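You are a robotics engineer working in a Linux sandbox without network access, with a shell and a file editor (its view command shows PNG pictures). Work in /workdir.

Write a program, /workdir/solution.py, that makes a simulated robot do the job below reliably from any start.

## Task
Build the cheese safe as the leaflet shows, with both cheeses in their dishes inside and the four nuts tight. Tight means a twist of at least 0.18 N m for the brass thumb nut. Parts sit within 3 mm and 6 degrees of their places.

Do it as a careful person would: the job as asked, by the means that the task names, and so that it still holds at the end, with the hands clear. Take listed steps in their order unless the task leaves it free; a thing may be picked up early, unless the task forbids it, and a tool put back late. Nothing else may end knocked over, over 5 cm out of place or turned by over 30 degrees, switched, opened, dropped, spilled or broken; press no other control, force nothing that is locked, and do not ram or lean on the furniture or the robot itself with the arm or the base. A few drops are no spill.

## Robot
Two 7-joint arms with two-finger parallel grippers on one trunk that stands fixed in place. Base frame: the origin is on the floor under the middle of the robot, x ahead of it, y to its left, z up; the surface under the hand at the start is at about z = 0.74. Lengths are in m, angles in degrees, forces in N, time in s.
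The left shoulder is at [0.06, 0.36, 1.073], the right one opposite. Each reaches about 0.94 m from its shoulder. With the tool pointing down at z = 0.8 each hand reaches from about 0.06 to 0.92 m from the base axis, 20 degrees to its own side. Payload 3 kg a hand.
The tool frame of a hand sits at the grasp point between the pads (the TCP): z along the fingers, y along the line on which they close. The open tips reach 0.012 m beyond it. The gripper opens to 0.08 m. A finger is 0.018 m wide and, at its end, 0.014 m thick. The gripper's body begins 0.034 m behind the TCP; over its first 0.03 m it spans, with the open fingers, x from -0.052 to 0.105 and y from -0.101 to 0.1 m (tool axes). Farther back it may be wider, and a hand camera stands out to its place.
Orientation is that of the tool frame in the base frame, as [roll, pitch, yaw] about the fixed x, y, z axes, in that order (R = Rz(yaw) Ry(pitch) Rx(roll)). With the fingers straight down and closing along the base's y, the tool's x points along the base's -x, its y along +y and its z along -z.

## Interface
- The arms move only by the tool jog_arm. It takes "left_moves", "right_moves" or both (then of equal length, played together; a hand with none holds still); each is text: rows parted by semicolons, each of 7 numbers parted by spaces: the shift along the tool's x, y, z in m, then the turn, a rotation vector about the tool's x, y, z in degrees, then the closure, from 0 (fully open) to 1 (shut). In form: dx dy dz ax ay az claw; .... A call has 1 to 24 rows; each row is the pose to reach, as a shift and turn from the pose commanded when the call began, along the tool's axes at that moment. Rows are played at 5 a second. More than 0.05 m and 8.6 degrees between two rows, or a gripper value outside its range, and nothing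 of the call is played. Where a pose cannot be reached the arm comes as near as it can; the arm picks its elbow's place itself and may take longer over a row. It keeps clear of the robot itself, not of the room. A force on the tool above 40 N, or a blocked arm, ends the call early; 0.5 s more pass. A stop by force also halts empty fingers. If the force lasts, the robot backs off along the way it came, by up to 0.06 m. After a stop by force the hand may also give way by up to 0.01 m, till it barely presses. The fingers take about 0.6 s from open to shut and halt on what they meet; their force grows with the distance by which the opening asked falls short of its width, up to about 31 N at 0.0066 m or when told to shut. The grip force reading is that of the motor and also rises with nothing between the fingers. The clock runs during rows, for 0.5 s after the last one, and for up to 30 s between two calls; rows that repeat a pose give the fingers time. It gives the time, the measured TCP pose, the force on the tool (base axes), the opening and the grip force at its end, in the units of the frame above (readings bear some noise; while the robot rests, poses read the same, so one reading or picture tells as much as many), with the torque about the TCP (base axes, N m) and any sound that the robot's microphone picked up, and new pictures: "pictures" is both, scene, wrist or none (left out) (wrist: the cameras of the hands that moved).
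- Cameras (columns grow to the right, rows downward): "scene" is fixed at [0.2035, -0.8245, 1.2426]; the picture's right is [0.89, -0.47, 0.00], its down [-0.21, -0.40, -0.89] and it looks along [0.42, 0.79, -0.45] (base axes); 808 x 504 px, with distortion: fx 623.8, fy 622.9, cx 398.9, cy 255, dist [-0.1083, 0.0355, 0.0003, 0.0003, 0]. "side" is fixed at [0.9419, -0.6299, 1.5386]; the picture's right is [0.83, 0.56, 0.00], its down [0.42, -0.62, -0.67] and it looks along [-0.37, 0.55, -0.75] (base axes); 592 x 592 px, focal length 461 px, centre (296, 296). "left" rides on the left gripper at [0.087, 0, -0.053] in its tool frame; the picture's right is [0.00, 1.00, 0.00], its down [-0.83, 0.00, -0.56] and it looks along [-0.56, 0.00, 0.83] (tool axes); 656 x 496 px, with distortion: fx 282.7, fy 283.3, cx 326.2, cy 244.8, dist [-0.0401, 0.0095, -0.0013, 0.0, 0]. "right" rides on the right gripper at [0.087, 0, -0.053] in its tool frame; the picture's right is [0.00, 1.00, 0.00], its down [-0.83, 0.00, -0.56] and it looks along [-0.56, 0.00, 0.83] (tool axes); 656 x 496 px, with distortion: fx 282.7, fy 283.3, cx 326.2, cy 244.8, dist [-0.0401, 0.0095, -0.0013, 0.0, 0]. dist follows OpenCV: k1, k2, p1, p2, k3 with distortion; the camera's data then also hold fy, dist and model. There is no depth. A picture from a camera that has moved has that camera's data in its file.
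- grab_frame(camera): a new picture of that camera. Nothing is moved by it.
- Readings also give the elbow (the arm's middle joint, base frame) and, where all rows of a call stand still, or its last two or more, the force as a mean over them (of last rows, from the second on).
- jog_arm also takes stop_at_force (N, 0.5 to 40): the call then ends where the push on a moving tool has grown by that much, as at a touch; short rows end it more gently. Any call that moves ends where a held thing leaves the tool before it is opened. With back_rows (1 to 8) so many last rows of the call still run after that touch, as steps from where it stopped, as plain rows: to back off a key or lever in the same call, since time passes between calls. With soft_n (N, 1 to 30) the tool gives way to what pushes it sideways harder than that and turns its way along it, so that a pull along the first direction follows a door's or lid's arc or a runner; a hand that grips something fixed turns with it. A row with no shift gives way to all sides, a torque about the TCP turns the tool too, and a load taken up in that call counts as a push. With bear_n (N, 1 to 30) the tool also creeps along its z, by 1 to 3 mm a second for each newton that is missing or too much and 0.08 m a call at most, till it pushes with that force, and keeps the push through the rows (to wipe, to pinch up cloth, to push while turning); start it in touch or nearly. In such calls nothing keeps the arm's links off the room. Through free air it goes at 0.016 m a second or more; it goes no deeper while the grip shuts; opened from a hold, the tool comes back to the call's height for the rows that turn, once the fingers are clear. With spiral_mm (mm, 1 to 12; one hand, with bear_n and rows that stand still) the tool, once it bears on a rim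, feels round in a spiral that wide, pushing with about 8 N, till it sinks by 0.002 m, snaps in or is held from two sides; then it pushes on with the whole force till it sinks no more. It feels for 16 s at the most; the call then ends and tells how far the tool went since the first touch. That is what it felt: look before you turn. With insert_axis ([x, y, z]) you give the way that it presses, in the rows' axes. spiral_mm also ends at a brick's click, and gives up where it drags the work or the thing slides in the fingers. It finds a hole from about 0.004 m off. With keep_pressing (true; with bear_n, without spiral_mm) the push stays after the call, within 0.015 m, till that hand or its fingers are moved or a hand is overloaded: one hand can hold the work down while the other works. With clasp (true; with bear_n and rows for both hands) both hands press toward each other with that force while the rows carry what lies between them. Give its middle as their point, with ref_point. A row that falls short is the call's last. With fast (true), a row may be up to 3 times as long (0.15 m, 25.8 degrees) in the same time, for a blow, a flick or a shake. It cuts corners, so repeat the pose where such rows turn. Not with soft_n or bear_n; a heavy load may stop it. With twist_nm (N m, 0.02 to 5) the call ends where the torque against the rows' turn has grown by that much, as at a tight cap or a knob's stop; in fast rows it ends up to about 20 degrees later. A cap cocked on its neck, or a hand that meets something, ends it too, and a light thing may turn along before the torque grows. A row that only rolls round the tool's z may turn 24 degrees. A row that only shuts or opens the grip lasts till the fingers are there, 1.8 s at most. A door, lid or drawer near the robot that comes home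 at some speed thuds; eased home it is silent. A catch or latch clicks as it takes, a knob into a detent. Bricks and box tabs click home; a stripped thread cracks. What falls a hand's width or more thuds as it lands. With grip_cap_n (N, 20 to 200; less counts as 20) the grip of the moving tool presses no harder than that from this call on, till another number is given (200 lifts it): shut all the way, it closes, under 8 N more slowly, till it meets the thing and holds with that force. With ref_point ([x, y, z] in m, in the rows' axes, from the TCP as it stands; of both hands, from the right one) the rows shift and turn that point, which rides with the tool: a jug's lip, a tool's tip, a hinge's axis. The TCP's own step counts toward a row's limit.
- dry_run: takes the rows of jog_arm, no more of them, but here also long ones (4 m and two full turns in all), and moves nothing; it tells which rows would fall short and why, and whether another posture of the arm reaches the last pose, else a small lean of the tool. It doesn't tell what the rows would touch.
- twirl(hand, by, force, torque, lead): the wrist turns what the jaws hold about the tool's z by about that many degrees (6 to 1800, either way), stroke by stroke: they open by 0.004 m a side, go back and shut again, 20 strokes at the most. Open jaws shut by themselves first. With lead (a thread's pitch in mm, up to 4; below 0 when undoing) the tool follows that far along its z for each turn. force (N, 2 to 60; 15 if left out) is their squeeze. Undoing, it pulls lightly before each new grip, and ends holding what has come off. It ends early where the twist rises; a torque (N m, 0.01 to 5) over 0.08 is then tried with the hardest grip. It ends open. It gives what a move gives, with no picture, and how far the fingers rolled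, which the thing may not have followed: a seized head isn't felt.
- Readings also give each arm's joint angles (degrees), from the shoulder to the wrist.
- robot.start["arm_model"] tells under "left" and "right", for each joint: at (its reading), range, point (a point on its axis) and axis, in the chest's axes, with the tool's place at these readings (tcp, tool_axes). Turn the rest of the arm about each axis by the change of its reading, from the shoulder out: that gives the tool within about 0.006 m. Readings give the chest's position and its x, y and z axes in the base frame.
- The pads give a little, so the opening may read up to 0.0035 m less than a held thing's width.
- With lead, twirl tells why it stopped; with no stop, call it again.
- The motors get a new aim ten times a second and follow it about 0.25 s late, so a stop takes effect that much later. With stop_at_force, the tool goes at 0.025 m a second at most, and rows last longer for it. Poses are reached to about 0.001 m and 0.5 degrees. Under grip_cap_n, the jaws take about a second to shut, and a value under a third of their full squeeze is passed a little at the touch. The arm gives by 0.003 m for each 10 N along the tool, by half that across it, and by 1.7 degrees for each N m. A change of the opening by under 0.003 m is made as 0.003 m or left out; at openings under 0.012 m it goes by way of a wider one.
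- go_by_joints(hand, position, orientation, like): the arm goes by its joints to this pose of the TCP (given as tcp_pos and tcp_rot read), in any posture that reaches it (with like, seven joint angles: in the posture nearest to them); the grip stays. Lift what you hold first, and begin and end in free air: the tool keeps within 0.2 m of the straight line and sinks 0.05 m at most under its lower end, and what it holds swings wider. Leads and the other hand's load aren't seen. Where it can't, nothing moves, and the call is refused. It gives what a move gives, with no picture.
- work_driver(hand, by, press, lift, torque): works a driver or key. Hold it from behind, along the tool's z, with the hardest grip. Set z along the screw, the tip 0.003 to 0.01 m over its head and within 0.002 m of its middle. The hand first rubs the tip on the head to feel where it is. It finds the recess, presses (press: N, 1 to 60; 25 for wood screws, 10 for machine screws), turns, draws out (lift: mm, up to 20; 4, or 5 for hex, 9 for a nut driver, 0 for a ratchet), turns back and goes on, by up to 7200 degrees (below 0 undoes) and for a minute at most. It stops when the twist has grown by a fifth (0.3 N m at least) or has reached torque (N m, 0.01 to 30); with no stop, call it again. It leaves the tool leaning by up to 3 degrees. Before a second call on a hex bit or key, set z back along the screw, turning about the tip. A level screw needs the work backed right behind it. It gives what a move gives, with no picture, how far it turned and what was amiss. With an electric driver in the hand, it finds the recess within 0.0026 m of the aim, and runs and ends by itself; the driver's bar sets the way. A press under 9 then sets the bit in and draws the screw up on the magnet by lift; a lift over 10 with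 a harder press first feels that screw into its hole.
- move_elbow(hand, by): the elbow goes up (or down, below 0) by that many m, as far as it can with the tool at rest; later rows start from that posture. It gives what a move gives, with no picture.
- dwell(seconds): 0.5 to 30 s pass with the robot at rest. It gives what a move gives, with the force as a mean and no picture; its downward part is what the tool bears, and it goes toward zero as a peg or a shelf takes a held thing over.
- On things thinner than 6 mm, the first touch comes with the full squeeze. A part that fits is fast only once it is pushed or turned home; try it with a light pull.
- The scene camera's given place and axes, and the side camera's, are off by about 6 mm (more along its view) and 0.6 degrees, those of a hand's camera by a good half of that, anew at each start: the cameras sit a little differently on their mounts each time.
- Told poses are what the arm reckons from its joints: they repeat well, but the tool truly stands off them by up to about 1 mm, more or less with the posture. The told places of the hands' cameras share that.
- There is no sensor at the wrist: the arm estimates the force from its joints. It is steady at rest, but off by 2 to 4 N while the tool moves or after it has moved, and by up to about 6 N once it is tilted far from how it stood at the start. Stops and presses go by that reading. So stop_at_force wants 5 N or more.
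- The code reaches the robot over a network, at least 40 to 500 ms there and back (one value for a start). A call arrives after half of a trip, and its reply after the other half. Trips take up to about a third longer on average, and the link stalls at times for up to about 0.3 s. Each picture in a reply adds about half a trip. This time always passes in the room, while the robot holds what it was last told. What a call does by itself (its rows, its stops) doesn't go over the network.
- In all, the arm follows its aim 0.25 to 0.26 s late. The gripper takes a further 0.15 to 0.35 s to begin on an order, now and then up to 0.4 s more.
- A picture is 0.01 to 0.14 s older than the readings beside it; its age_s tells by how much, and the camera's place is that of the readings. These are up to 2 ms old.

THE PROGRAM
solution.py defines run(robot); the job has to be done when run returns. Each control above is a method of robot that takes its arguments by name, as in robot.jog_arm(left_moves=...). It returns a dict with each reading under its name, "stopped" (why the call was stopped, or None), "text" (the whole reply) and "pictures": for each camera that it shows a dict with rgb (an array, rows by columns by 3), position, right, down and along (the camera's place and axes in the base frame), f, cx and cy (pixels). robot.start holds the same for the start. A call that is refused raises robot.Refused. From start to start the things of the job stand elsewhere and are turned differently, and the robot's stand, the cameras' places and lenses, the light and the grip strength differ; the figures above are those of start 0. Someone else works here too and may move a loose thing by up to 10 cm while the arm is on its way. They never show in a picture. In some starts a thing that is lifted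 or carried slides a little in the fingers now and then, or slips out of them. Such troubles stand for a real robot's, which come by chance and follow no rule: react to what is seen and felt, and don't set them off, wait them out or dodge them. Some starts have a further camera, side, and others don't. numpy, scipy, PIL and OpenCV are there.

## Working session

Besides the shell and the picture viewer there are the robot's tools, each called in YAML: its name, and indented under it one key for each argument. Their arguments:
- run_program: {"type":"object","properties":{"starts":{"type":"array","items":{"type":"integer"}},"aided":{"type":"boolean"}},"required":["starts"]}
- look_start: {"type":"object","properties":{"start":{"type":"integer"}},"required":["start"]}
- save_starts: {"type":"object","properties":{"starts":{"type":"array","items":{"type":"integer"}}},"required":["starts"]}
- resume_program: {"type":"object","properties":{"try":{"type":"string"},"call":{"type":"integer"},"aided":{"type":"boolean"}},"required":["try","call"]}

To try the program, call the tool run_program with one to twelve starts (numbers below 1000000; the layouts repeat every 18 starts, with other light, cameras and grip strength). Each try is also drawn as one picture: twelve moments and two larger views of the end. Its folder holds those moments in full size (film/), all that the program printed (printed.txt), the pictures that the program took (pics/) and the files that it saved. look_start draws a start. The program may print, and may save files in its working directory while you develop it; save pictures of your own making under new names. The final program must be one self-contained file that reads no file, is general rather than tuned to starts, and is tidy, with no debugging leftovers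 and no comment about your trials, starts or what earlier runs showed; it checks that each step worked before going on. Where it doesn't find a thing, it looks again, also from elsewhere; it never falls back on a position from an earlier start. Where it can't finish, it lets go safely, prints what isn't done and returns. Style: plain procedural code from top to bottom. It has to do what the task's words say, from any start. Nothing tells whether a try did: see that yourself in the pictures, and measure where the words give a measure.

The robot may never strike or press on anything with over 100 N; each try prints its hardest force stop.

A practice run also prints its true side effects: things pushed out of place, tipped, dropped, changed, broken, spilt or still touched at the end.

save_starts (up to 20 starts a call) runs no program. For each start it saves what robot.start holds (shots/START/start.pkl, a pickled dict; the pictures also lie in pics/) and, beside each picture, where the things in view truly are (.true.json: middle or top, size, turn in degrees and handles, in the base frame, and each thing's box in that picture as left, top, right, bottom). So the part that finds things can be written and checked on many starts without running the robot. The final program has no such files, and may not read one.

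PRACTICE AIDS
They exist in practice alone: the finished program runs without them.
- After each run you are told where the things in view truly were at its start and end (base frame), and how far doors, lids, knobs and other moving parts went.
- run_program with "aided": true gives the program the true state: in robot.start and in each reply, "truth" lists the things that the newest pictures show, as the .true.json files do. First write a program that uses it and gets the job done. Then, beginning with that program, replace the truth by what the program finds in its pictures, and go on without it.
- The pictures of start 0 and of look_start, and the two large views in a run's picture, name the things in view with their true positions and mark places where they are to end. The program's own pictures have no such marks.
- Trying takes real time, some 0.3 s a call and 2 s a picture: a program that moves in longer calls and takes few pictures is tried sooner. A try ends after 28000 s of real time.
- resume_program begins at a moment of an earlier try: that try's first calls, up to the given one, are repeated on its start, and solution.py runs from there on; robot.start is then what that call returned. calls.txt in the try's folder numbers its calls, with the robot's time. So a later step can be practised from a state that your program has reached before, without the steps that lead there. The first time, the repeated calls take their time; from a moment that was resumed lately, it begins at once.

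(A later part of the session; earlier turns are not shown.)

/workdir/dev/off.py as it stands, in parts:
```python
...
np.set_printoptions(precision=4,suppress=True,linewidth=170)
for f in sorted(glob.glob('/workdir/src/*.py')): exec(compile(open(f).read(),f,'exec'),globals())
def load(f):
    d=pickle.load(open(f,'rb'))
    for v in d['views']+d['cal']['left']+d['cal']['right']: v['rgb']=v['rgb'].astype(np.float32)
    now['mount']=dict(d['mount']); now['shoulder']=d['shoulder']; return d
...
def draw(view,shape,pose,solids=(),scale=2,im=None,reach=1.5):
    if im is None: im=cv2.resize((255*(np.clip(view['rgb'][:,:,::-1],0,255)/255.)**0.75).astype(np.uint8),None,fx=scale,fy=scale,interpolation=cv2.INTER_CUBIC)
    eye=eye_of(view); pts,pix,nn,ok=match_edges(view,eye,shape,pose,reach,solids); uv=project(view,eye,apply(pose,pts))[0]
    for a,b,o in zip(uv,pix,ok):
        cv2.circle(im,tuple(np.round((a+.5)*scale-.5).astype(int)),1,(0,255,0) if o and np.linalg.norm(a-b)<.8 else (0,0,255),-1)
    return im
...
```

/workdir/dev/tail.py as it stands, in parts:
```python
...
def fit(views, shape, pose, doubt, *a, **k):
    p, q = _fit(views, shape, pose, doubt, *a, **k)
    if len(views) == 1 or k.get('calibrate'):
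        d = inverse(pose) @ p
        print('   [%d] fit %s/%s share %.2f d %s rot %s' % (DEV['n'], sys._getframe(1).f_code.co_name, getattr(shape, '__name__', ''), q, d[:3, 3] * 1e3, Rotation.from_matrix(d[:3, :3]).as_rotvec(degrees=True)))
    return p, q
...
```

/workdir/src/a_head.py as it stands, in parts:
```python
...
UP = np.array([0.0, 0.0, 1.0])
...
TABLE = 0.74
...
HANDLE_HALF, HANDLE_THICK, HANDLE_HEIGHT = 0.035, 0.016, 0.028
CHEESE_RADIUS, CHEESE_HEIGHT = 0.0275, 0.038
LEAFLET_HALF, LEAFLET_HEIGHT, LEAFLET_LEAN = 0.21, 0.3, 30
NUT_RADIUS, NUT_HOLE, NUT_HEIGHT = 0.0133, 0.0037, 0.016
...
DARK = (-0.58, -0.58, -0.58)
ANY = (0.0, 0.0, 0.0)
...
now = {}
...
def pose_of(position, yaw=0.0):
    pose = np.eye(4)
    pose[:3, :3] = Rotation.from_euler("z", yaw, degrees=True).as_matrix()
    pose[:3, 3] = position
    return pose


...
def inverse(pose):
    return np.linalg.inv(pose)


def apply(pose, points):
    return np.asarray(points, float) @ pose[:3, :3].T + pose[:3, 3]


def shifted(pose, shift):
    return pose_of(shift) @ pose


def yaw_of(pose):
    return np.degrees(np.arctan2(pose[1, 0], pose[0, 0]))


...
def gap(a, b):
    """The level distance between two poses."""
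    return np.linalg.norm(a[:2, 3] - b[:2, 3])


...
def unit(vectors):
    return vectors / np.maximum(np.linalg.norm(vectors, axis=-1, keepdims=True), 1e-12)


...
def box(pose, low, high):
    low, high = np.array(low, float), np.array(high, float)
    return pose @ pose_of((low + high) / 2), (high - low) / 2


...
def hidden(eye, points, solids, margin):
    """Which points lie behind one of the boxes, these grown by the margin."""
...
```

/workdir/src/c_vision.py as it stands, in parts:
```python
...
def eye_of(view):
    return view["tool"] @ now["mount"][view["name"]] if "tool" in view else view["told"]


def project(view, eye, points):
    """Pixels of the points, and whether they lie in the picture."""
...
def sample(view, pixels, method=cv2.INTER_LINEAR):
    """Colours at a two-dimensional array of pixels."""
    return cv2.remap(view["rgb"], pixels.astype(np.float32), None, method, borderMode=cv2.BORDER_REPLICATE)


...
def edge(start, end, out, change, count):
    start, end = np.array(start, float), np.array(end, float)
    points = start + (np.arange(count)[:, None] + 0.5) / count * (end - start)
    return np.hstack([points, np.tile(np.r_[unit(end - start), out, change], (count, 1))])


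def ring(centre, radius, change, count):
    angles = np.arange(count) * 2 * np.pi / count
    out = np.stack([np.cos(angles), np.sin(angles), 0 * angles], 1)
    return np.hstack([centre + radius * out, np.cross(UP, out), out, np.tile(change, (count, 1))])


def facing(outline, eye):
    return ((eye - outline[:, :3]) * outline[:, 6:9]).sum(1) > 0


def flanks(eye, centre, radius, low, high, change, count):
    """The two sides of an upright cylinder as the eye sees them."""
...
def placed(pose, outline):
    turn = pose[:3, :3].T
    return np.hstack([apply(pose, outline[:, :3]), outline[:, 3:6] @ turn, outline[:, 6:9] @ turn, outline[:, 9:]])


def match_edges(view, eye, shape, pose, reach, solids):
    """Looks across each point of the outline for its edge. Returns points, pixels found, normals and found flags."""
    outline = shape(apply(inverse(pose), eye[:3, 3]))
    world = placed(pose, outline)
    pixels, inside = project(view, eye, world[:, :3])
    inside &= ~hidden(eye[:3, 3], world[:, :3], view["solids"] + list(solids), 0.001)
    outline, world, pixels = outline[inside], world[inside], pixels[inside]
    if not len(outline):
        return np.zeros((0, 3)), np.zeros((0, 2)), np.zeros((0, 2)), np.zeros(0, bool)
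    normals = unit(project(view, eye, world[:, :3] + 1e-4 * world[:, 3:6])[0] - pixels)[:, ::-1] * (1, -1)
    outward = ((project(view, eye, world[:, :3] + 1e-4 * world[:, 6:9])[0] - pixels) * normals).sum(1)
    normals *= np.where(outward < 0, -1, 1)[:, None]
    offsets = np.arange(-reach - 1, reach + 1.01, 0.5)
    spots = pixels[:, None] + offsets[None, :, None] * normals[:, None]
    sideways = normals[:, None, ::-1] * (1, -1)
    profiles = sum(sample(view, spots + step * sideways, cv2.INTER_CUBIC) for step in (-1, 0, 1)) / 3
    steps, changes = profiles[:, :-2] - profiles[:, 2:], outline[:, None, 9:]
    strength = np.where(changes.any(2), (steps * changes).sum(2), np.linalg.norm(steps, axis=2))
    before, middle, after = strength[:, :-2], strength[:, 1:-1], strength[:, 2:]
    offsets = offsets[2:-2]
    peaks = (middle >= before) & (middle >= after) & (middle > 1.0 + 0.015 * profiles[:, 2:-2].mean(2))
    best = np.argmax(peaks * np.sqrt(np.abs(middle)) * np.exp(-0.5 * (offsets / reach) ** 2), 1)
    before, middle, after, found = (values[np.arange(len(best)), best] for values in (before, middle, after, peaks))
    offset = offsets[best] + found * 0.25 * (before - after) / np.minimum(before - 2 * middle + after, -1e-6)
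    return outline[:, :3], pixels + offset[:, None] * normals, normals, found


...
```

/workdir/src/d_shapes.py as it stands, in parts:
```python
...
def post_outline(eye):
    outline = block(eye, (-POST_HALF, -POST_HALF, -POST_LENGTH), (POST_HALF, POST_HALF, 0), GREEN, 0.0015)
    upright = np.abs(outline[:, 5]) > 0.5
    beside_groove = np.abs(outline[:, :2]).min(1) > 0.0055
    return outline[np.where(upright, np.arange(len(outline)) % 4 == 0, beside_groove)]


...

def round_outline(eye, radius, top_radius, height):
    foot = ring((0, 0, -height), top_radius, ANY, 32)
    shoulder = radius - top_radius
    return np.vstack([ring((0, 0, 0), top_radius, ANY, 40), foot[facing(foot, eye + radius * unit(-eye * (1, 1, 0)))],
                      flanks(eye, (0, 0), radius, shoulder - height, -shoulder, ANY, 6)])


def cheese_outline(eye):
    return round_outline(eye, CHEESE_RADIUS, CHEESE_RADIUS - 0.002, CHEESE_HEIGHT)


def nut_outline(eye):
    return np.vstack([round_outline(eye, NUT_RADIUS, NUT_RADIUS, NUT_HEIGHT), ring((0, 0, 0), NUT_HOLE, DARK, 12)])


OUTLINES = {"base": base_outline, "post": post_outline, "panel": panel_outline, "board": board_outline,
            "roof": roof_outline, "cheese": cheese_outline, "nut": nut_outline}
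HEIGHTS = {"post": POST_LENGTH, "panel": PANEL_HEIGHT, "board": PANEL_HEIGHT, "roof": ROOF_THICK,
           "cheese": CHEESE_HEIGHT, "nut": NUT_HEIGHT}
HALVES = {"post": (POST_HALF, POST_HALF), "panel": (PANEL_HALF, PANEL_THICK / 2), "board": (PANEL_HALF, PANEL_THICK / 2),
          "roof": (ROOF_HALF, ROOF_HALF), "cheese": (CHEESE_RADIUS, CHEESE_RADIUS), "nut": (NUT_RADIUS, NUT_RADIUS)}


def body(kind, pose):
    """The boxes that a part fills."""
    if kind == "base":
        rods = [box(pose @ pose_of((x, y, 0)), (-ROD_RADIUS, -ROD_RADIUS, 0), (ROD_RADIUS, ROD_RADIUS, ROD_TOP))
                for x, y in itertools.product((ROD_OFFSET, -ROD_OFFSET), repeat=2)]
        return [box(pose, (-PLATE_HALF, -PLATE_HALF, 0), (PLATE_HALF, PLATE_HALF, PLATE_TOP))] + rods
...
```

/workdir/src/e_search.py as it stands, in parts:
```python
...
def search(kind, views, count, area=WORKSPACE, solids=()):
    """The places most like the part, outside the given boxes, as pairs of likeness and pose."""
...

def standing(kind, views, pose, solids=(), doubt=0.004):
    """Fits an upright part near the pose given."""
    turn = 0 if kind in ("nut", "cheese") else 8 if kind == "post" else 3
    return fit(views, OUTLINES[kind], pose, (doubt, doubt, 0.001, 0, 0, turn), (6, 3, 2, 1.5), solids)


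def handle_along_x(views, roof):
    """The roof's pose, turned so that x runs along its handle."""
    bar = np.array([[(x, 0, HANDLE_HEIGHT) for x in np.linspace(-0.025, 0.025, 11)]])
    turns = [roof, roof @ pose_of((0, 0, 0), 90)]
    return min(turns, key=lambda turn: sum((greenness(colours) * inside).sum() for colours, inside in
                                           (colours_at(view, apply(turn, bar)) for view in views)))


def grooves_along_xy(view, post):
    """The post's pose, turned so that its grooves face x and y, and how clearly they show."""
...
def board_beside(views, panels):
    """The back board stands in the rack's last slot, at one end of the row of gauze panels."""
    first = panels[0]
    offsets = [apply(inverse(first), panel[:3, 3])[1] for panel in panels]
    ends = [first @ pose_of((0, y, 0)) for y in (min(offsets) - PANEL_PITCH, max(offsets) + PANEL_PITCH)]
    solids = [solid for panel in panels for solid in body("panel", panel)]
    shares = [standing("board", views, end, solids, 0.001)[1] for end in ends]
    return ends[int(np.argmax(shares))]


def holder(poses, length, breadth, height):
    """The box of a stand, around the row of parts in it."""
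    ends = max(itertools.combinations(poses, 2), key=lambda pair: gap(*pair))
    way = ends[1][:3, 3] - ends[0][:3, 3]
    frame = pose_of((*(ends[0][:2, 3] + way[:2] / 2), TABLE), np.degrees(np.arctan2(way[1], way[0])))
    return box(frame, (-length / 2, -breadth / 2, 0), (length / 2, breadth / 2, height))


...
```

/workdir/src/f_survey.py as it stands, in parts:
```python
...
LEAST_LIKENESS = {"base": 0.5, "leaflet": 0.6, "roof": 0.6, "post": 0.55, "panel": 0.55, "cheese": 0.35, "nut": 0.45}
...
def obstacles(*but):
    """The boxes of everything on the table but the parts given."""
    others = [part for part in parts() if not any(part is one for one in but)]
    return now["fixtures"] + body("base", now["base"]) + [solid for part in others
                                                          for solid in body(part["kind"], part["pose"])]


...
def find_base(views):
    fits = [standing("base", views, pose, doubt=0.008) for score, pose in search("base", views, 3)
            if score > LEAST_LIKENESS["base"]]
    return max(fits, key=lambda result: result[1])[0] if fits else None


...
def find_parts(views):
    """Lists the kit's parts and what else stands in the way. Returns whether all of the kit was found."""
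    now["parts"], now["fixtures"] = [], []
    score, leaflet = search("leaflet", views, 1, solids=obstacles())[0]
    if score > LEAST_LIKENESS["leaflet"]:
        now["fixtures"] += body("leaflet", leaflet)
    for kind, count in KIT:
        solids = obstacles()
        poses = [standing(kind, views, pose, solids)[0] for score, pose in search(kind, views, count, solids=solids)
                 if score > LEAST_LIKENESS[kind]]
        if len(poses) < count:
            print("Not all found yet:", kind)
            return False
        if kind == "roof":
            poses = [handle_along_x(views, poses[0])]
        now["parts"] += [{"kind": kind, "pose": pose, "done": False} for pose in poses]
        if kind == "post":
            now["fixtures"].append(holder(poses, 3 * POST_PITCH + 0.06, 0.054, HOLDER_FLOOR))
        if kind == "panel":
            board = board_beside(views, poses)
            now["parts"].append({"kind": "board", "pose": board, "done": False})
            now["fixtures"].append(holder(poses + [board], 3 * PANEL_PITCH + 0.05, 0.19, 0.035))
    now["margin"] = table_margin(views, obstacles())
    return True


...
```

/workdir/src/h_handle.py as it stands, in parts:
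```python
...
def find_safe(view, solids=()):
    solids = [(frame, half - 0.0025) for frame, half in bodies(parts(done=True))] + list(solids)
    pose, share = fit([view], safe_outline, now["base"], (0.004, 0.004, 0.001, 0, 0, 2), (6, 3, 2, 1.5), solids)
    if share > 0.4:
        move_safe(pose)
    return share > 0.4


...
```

View /workdir/runs/008_start2/film.png

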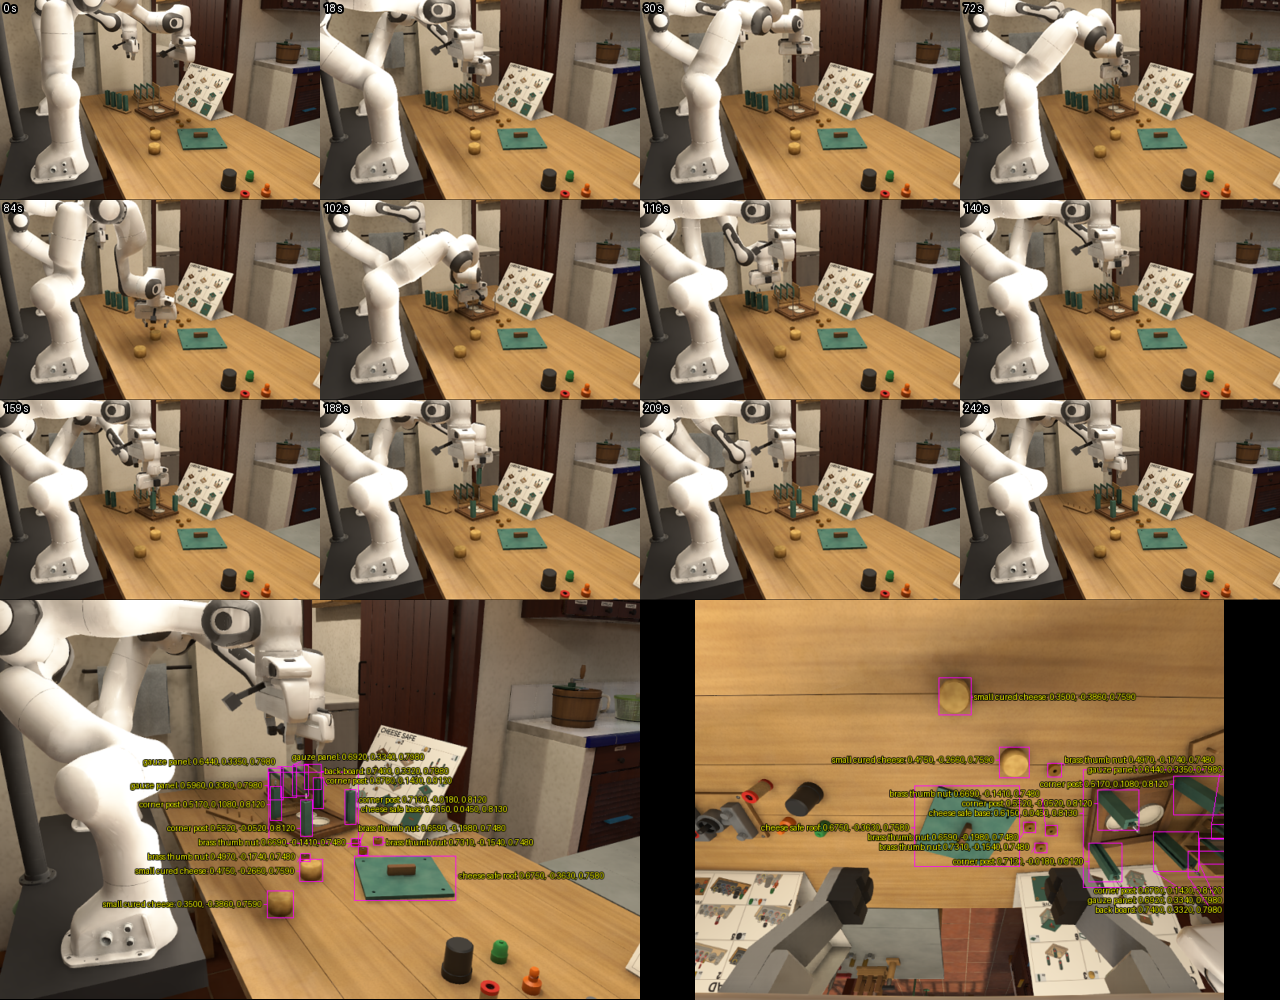

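```bash
cd /workdir && cat >> dev/off.py <<'E'
def lv(f):
    """loads a logged view and the state that went with it"""
    v=pickle.load(open(f,'rb')); v['rgb']=v['rgb'].astype(np.float32); now.update(v['now']); L=v['locals']
    if 'part' in L:
        same=[p for p in now['parts'] if np.allclose(p['pose'],L['part']['pose'])]
        if same: L['part']=same[0]
    return v
def sheet(ims,nc,f='/workdir/dev/v.png'):
    H=max(i.shape[0] for i in ims); W=max(i.shape[1] for i in ims)
    ims=[cv2.copyMakeBorder(i,0,H-i.shape[0],0,W-i.shape[1],0) for i in ims]
    while len(ims)%nc: ims.append(np.zeros_like(ims[0]))
    cv2.imwrite(f,np.vstack([np.hstack(ims[i:i+nc]) for i in range(0,len(ims),nc)]))
def crop(im,v,p,r,scale=2):
    c=((project(v,eye_of(v),np.array(p)[None])[0][0]+.5)*scale).astype(int); r=np.broadcast_to(r,2)*scale
    im=cv2.copyMakeBorder(im,r[1],r[1],r[0],r[0],0); c=np.clip(c,0,[im.shape[1]-2*r[0],im.shape[0]-2*r[1]]); return im[c[1]:c[1]+2*r[1],c[0]:c[0]+2*r[0]]
E
cat > dev/x5.py <<'E'
exec(open('/workdir/dev/off.py').read())
ims=[]
for n in (55,57,73,89,109,117):
    v=lv('runs/008_start2/v%03d.pkl'%n); p=v['locals']['part']; sol=obstacles(p)
    pose,q=standing('post',[v],p['pose'],sol); print(n,q,yaw_of(p['pose']),yaw_of(pose))
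    ims.append(crop(draw(v,post_outline,pose,sol,3),v,pose[:3,3]-.03*UP,(80,90),3))
sheet(ims,3)
E
python3 dev/x5.py
```

```text
55 0.5846153846153846 4.736904422747135 10.586306157484447
57 0.1875 100.66059776298917 101.04544163317206
73 0.8235294117647058 14.718212329522864 24.721462442922974
89 0.3150684931506849 3.7412247520018553 3.8861422882457703
109 0.18292682926829268 2.3596388469127527 -3.8216043761136587
117 0.49230769230769234 -166.75948775534948 -163.32225151193
```

View /workdir/dev/v.png

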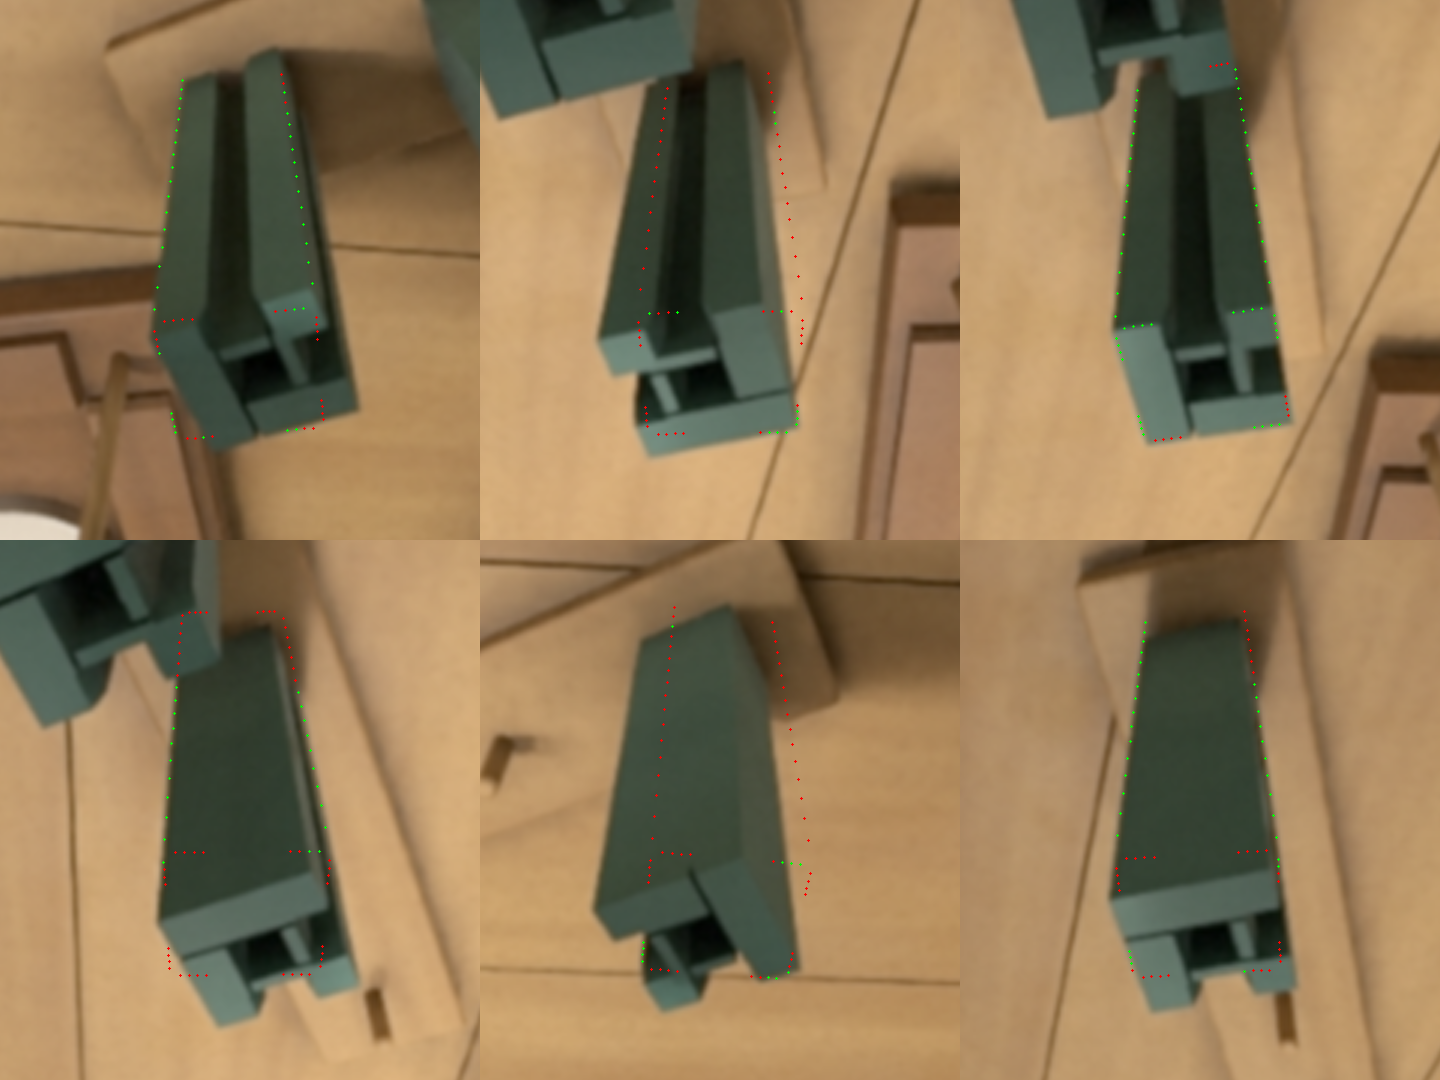

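```bash
cd /workdir && cat > dev/x5.py <<'E'
exec(open('/workdir/dev/off.py').read())
v=lv('runs/008_start2/v039.pkl'); p=v['locals']['part']; pose=pose_of((.475,-.266,.778))
a=crop(draw(v,cheese_outline,pose,(),4),v,pose[:3,3]-.02*UP,(90,90),4)
v=lv('runs/008_start2/v024.pkl'); b=draw(v,cheese_outline,v['locals']['part']['pose'],(),1)
v=lv('runs/008_start2/v124.pkl'); c=draw(v,safe_outline,now['base'],(),1)
v=lv('runs/008_start2/v131.pkl'); d=draw(v,safe_outline,now['base'],(),1)
sheet([a,b,c,d],2)
E
python3 dev/x5.py
```

```text
(no output)
```

View /workdir/dev/v.png

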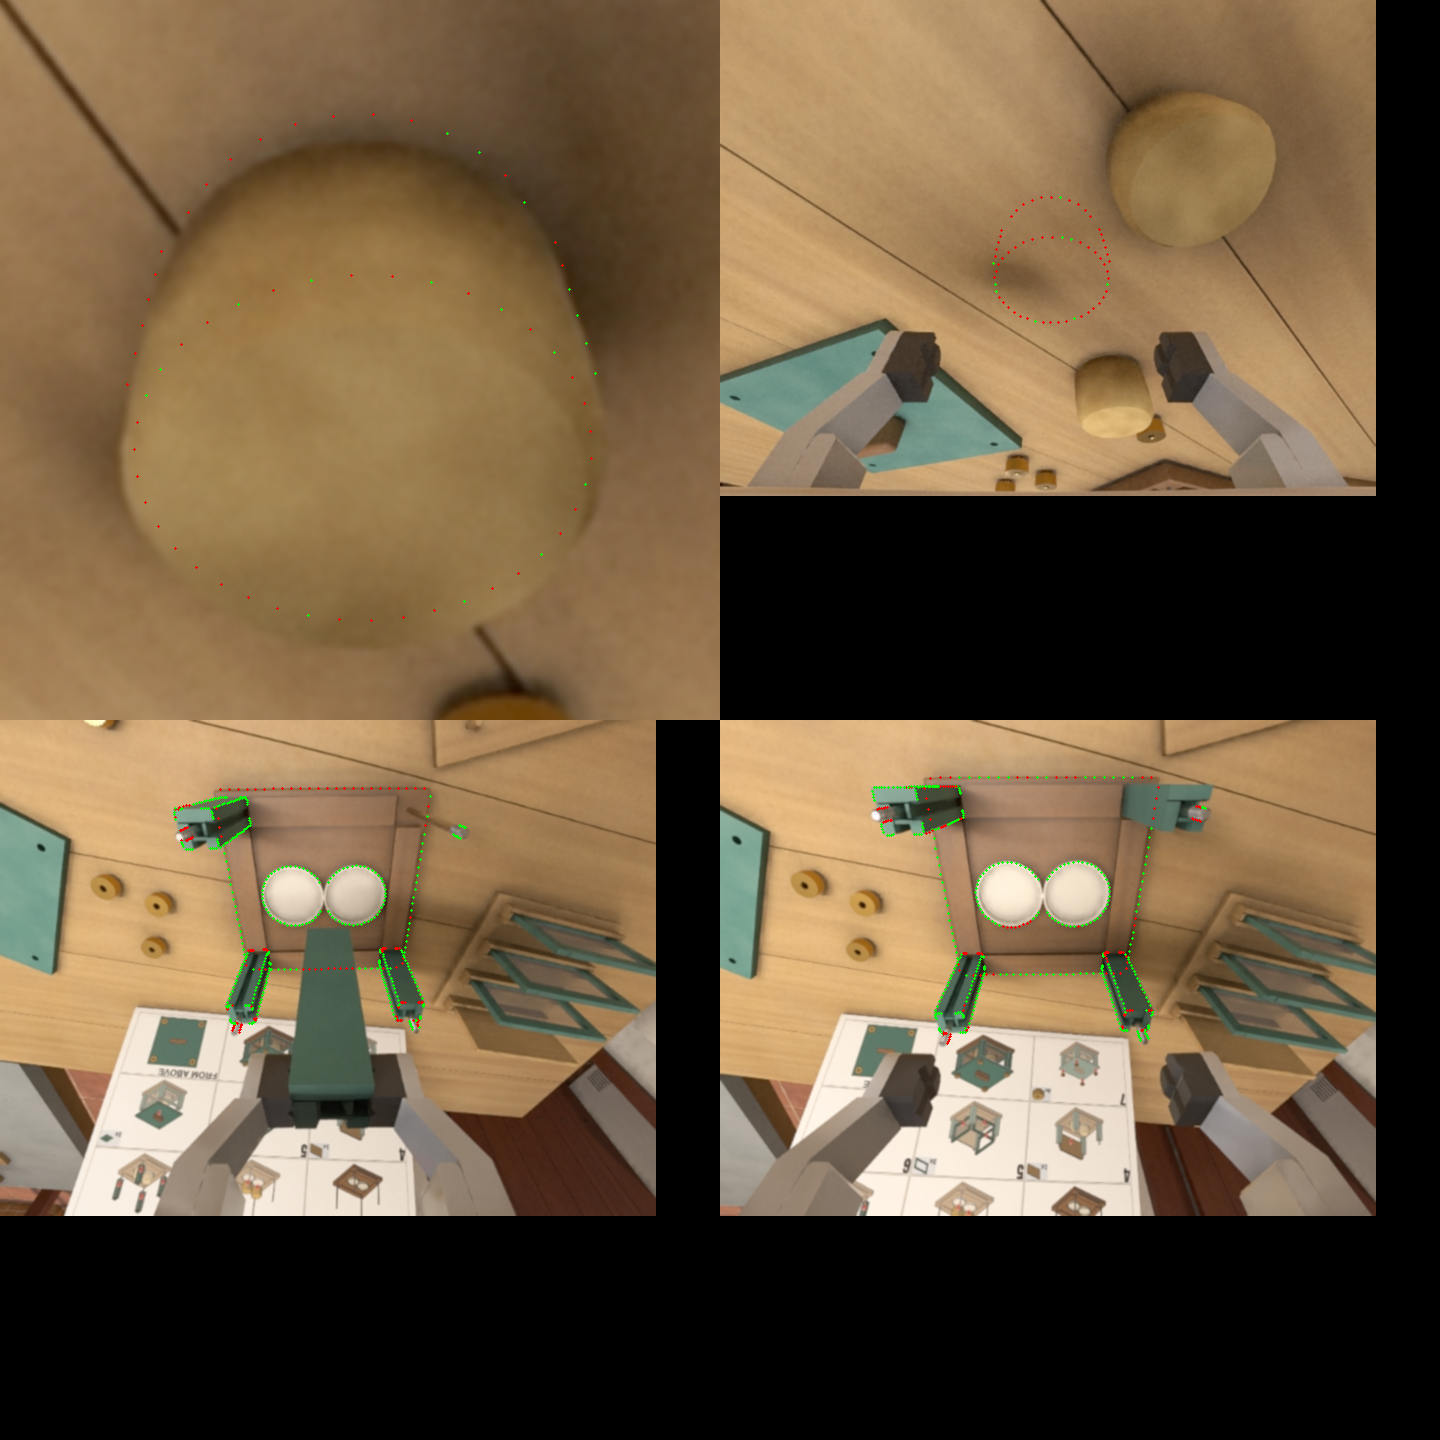

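```bash
cd /workdir && cat > dev/x5.py <<'E'
exec(open('/workdir/dev/off.py').read())
v=lv('runs/008_start2/v080.pkl'); held=v['locals']['held']; print(held, now['mount'], now['base'])
sh=lambda eye: placed(held,post_outline(apply(inverse(held),eye)))
a=crop(draw(v,sh,v['tool'],(),4),v,v['tool'][:3,3]-.02*UP,(85,115),4)
v=lv('runs/008_start2/v037.pkl'); pose,q=fit([v],base_outline,now['base'],(.004,.004,.001,0,0,2)); print(q,pose[:3,3])
b=crop(draw(v,base_outline,pose,(),3),v,pose[:3,3]+.02*UP,(150,150),3)
sheet([a,b],2)
for n in (5,):
    v=lv('runs/008_start2/v003.pkl'); print(now['mount'])
E
python3 dev/x5.py
```

```text
[[ 0.     1.     0.     0.   ]
 [ 1.    -0.     0.     0.   ]
 [-0.    -0.    -1.    -0.005]
 [ 0.     0.     0.     1.   ]] {'left': array([[-0.0015, -0.8258, -0.564 ,  0.0848],
       [ 1.    , -0.0056,  0.0055, -0.0023],
       [-0.0077, -0.564 ,  0.8258, -0.0553],
       [ 0.    ,  0.    ,  0.    ,  1.    ]]), 'right': array([[-0.0015, -0.8259, -0.5638,  0.0864],
       [ 1.    , -0.0024,  0.0008, -0.0004],
       [-0.002 , -0.5638,  0.8259, -0.0574],
       [ 0.    ,  0.    ,  0.    ,  1.    ]])} [[-0.2089 -0.9779  0.      0.6143]
 [ 0.9779 -0.2089  0.      0.0454]
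 [ 0.      0.      1.      0.7435]
 [ 0.      0.      0.      1.    ]]
0.9557522123893806 [0.6148 0.0441 0.7434]
{'left': array([[-0.0005, -0.8281, -0.5605,  0.0873],
       [ 1.    , -0.0008,  0.0003,  0.0005],
       [-0.0007, -0.5605,  0.8281, -0.0544],
       [ 0.    ,  0.    ,  0.    ,  1.    ]]), 'right': array([[-0.001 , -0.828 , -0.5607,  0.0874],
       [ 1.    , -0.0013,  0.    ,  0.0007],
       [-0.0007, -0.5607,  0.828 , -0.055 ],
       [ 0.    ,  0.    ,  0.    ,  1.    ]])}
```

View /workdir/dev/v.png

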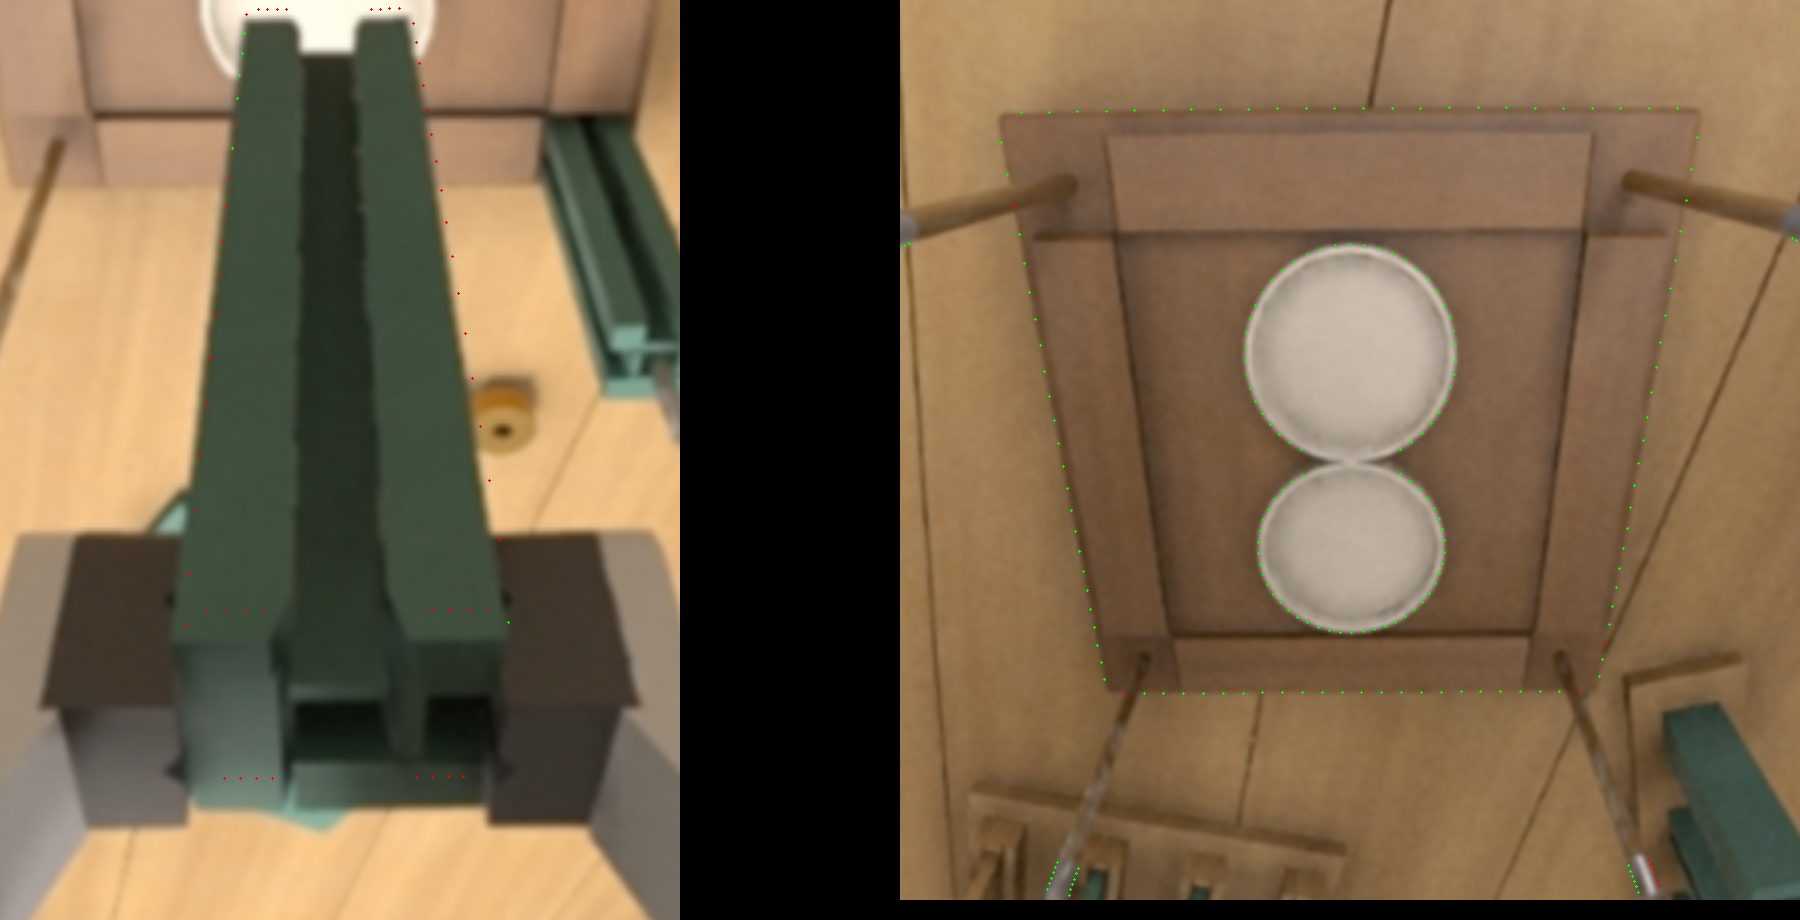

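```bash
cd /workdir && python3 - <<'E'
import re
def sub(p,a,b):
    p='/workdir/src/'+p; s=open(p).read(); assert s.count(a)==1,(p,a,s.count(a)); open(p,'w').write(s.replace(a,b))
s=open('/workdir/src/c_vision.py').read()
i=s.index('def match_edges'); j=s.index('    offsets = np.arange(-reach - 1')
new='''def seen_outline(view, eye, shape, pose, solids):
    """The points of the outline that the view shows, their pixels and their outward normals there."""
    outline = shape(apply(inverse(pose), eye[:3, 3]))
    world = placed(pose, outline)
    pixels, inside = project(view, eye, world[:, :3])
    inside &= ~hidden(eye[:3, 3], world[:, :3], view["solids"] + list(solids), 0.001)
    outline, world, pixels = outline[inside], world[inside], pixels[inside]
    normals = unit(project(view, eye, world[:, :3] + 1e-4 * world[:, 3:6])[0] - pixels)[:, ::-1] * (1, -1)
    outward = ((project(view, eye, world[:, :3] + 1e-4 * world[:, 6:9])[0] - pixels) * normals).sum(1)
    return outline, pixels, normals * np.where(outward < 0, -1, 1)[:, None]


def edge_strength(steps, changes):
    return np.where(changes.any(-1), (steps * changes).sum(-1), np.linalg.norm(steps, axis=-1))


def scan(views, shape, poses, shifts, solids=()):
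    """Of all the poses with all the shifts, the one at which most of the outline lies on edges."""
    scores = np.zeros((len(poses), len(shifts)))
    for view, (index, pose) in itertools.product(views, enumerate(poses)):
        eye = eye_of(view)
        outline, _, normals = seen_outline(view, eye, shape, pose, solids)
        if len(outline):
            pixels = project(view, eye, apply(pose, outline[:, :3]) + shifts[:, None])[0]
            inner, outer = (sample(view, pixels + out * normals) for out in (-1.3, 1.3))
            strength = edge_strength(inner - outer, outline[:, 9:]) / (3 + 0.06 * outer.mean(-1))
            scores[index] += np.tanh(np.maximum(strength, 0) ** 2).sum(1) / np.sqrt(len(outline))
    index, shift = np.unravel_index(np.argmax(scores), scores.shape)
    return shifted(poses[index], shifts[shift])


def match_edges(view, eye, shape, pose, reach, solids):
    """Looks across each point of the outline for its edge. Returns points, pixels found, normals and found flags."""
    outline, pixels, normals = seen_outline(view, eye, shape, pose, solids)
    if not len(outline):
        return outline[:, :3], pixels, normals, np.zeros(0, bool)
'''
s=s[:i]+new+s[j:]
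s=s.replace('''    steps, changes = profiles[:, :-2] - profiles[:, 2:], outline[:, None, 9:]
    strength = np.where(changes.any(2), (steps * changes).sum(2), np.linalg.norm(steps, axis=2))
''','''    strength = edge_strength(profiles[:, :-2] - profiles[:, 2:], outline[:, None, 9:])
''')
open('/workdir/src/c_vision.py','w').write(s)
s=open('/workdir/src/e_search.py').read()
i=s.index('def standing'); j=s.index('def handle_along_x')
s=s[:i]+'''def standing(kind, views, pose, solids=(), span=0.008):
    """Fits a part that stands at its height within the span of the pose given."""
    step = {"nut": 0, "cheese": 0, "post": 3}.get(kind, 1)
    turns = [pose @ pose_of((0, 0, 0), turn) for turn in np.unique(step * np.arange(-2, 3))]
    shifts = np.array([(x, y, 0) for x, y in itertools.product(np.linspace(-span, span, 17), repeat=2)])
    pose = scan(views, OUTLINES[kind], turns, shifts, solids)
    return fit(views, OUTLINES[kind], pose, (0.002, 0.002, 0, 0, 0, step), (3, 2, 1.5), solids)


'''+s[j:]
s=s.replace('''def holder(poses, length, breadth, height):
    """The box of a stand, around the row of parts in it."""
    ends = max(itertools.combinations(poses, 2), key=lambda pair: gap(*pair))
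    way = ends[1][:3, 3] - ends[0][:3, 3]
    frame = pose_of((*(ends[0][:2, 3] + way[:2] / 2), TABLE), np.degrees(np.arctan2(way[1], way[0])))
    return box(frame, (-length / 2, -breadth / 2, 0), (length / 2, breadth / 2, height))
''','''def row_of(poses):
    """The place on the table in the middle of a row of parts, with x along the row."""
    ends = max(itertools.combinations(poses, 2), key=lambda pair: gap(*pair))
    way = ends[1][:3, 3] - ends[0][:3, 3]
    return pose_of((*(ends[0][:2, 3] + way[:2] / 2), TABLE), np.degrees(np.arctan2(way[1], way[0])))


def holder(poses, length, breadth, height):
    """The box of a stand, around the row of parts in it."""
    return box(row_of(poses), (-length / 2, -breadth / 2, 0), (length / 2, breadth / 2, height))
''')
open('/workdir/src/e_search.py','w').write(s)
sub('e_search.py','standing("board", views, end, solids, 0.001)','standing("board", views, end, solids, 0.002)')
sub('f_survey.py','standing("base", views, pose, doubt=0.008)','standing("base", views, pose, span=0.01)')
sub('f_survey.py','''        poses = [standing(kind, views, pose, solids)[0] for score, pose in search(kind, views, count, solids=solids)
                 if score > LEAST_LIKENESS[kind]]
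        if len(poses) < count:
            print("Not all found yet:", kind)
            return False
''','''        poses = [pose for score, pose in search(kind, views, count, solids=solids) if score > LEAST_LIKENESS[kind]]
        if len(poses) < count:
            print("Not all found yet:", kind)
            return False
        if kind == "post":
            poses = [pose_of(pose[:3, 3], yaw_of(row_of(poses))) for pose in poses]
        poses = [standing(kind, views, pose, solids)[0] for pose in poses]
''')
s=open('/workdir/src/d_shapes.py').read()
i=s.index('def round_outline'); j=s.index('OUTLINES =')
s=s[:i]+'''def cheese_outline(eye):
    """The contour of a cylinder with rounded edges."""
    outline = ring((0, 0, 0), CHEESE_RADIUS - CHEESE_ROUND, ANY, 60)
    out = outline[:, 6:9]
    near = ((eye - outline[:, :3]) * out).sum(1) > CHEESE_ROUND
    outline[:, 2] = np.where(near, CHEESE_ROUND - CHEESE_HEIGHT, -CHEESE_ROUND)
    sight = eye - outline[:, :3]
    slope = (np.arctan2(sight[:, 2], (sight * out).sum(1))
             - np.arccos(CHEESE_ROUND / np.hypot(sight[:, 2], (sight * out).sum(1))))
    outline[:, 6:9] = np.cos(slope)[:, None] * out + np.sin(slope)[:, None] * UP
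    outline[:, :3] += CHEESE_ROUND * outline[:, 6:9]
    return np.vstack([outline, flanks(eye, (0, 0), CHEESE_RADIUS, CHEESE_ROUND - CHEESE_HEIGHT, -CHEESE_ROUND, ANY, 6)])


def nut_outline(eye):
    foot = ring((0, 0, -NUT_HEIGHT), NUT_RADIUS, ANY, 32)
    return np.vstack([ring((0, 0, 0), NUT_RADIUS, ANY, 40), foot[facing(foot, eye)], ring((0, 0, 0), NUT_HOLE, DARK, 12),
                      flanks(eye, (0, 0), NUT_RADIUS, -NUT_HEIGHT, 0, ANY, 6)])


'''+s[j:]
open('/workdir/src/d_shapes.py','w').write(s)
sub('a_head.py','CHEESE_RADIUS, CHEESE_HEIGHT = 0.0275, 0.038','CHEESE_RADIUS, CHEESE_HEIGHT, CHEESE_ROUND = 0.0275, 0.038, 0.006')
sub('h_handle.py','''    pose, share = fit([view], safe_outline, now["base"], (0.004, 0.004, 0.001, 0, 0, 2), (6, 3, 2, 1.5), solids)''','''    level = pose_of((*now["base"][:2, 3], TABLE), yaw_of(now["base"]))
    pose, share = fit([view], safe_outline, level, (0.004, 0.004, 0.001, 0, 0, 2), (6, 3, 2, 1.5), solids)''')
E
cat > dev/x5.py <<'E'
exec(open('/workdir/dev/off.py').read())
import pickle
vs={n:lv('runs/008_start2/v%03d.pkl'%n) for n in (9,11,13,17,19,21,39,55,57,73,89,109,117) if glob.glob('runs/008_start2/v%03d.pkl'%n)}
print(vs.keys(),[v['name'] for v in vs.values()])
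b=pose_of((.615,.044,.74),102)
for h,ns in(('left',(9,11,13)),('right',(17,19,21))):
    p,q=fit([vs[n] for n in ns],base_outline,b,(.01,.01,0,0,0,3),(12,8,5,3,2,1.5),calibrate=True); print(p[:3,3],q,now['mount'][h][:3,3])
ims=[]
v=vs[39]
for R,rho in itertools.product((.027,.0275,.028),(.004,.006,.008)):
    CHEESE_RADIUS,CHEESE_ROUND=R,rho
    pose,q=standing('cheese',[v],pose_of((.475,-.266,.778))); print(R,rho,q,pose[:3,3])
CHEESE_RADIUS,CHEESE_ROUND=.0275,.006
pose,q=standing('cheese',[v],pose_of((.475,-.266,.778)))
ims.append(crop(draw(v,cheese_outline,pose,(),3),v,pose[:3,3]-.02*UP,(80,90),3))
for n in (55,57,73,89,109):
    v=vs[n]; p=v['locals']['part']; t0=time.time()
    pose,q=standing('post',[v],pose_of((*p['pose'][:2,3],.852),26)); g,c=grooves_along_xy(v,pose); print(n,q,pose[:3,3],yaw_of(g),c,time.time()-t0)
    ims.append(crop(draw(v,post_outline,pose,(),3),v,pose[:3,3]-.03*UP,(80,90),3))
sheet(ims,3)
E
ls runs/008_start2/v0[012]*; python3 dev/x5.py
```

```text
runs/008_start2/v002.pkl
runs/008_start2/v003.pkl
runs/008_start2/v005.pkl
runs/008_start2/v006.pkl
runs/008_start2/v009.pkl
runs/008_start2/v011.pkl
runs/008_start2/v013.pkl
runs/008_start2/v017.pkl
runs/008_start2/v019.pkl
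runs/008_start2/v021.pkl
runs/008_start2/v024.pkl
dict_keys([9, 11, 13, 17, 19, 21, 39, 55, 57, 73, 89, 109, 117]) ['left', 'left', 'left', 'right', 'right', 'right', 'right', 'left', 'left', 'left', 'left', 'left', 'left']
[0.6138 0.044  0.74  ] 0.878125 [ 0.0848 -0.0024 -0.0518]
[0.6149 0.0442 0.74  ] 0.9076682316118936 [ 0.0865 -0.0004 -0.0539]
0.027 0.004 0.6805555555555556 [ 0.4761 -0.2644  0.778 ]
0.027 0.006 0.5833333333333334 [ 0.4764 -0.2628  0.778 ]
0.027 0.008 0.5694444444444444 [ 0.4756 -0.262   0.778 ]
0.0275 0.004 0.6944444444444444 [ 0.4757 -0.2642  0.778 ]
0.0275 0.006 0.7083333333333334 [ 0.4755 -0.2646  0.778 ]
0.0275 0.008 0.5972222222222222 [ 0.4767 -0.262   0.778 ]
0.028 0.004 0.6805555555555556 [ 0.4759 -0.2655  0.778 ]
0.028 0.006 0.7222222222222222 [ 0.4761 -0.2641  0.778 ]
0.028 0.008 0.6944444444444444 [ 0.4767 -0.2626  0.778 ]
55 0.7857142857142857 [0.4446 0.1365 0.852 ] 115.57576809021322 0.65413445 0.03352689743041992
57 0.9081632653061225 [0.4441 0.1364 0.852 ] 115.44361670040887 1.0771362 0.03186941146850586
73 0.9591836734693877 [0.4193 0.1886 0.852 ] 25.3327372496762 1.3494503 0.028803586959838867
89 0.8877551020408163 [0.3935 0.2407 0.852 ] -64.32490806205254 0.20438308 0.03123784065246582
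109 0.8469387755102041 [0.3688 0.2924 0.852 ] -63.932638049175004 0.6307077 0.03100109100341797
```

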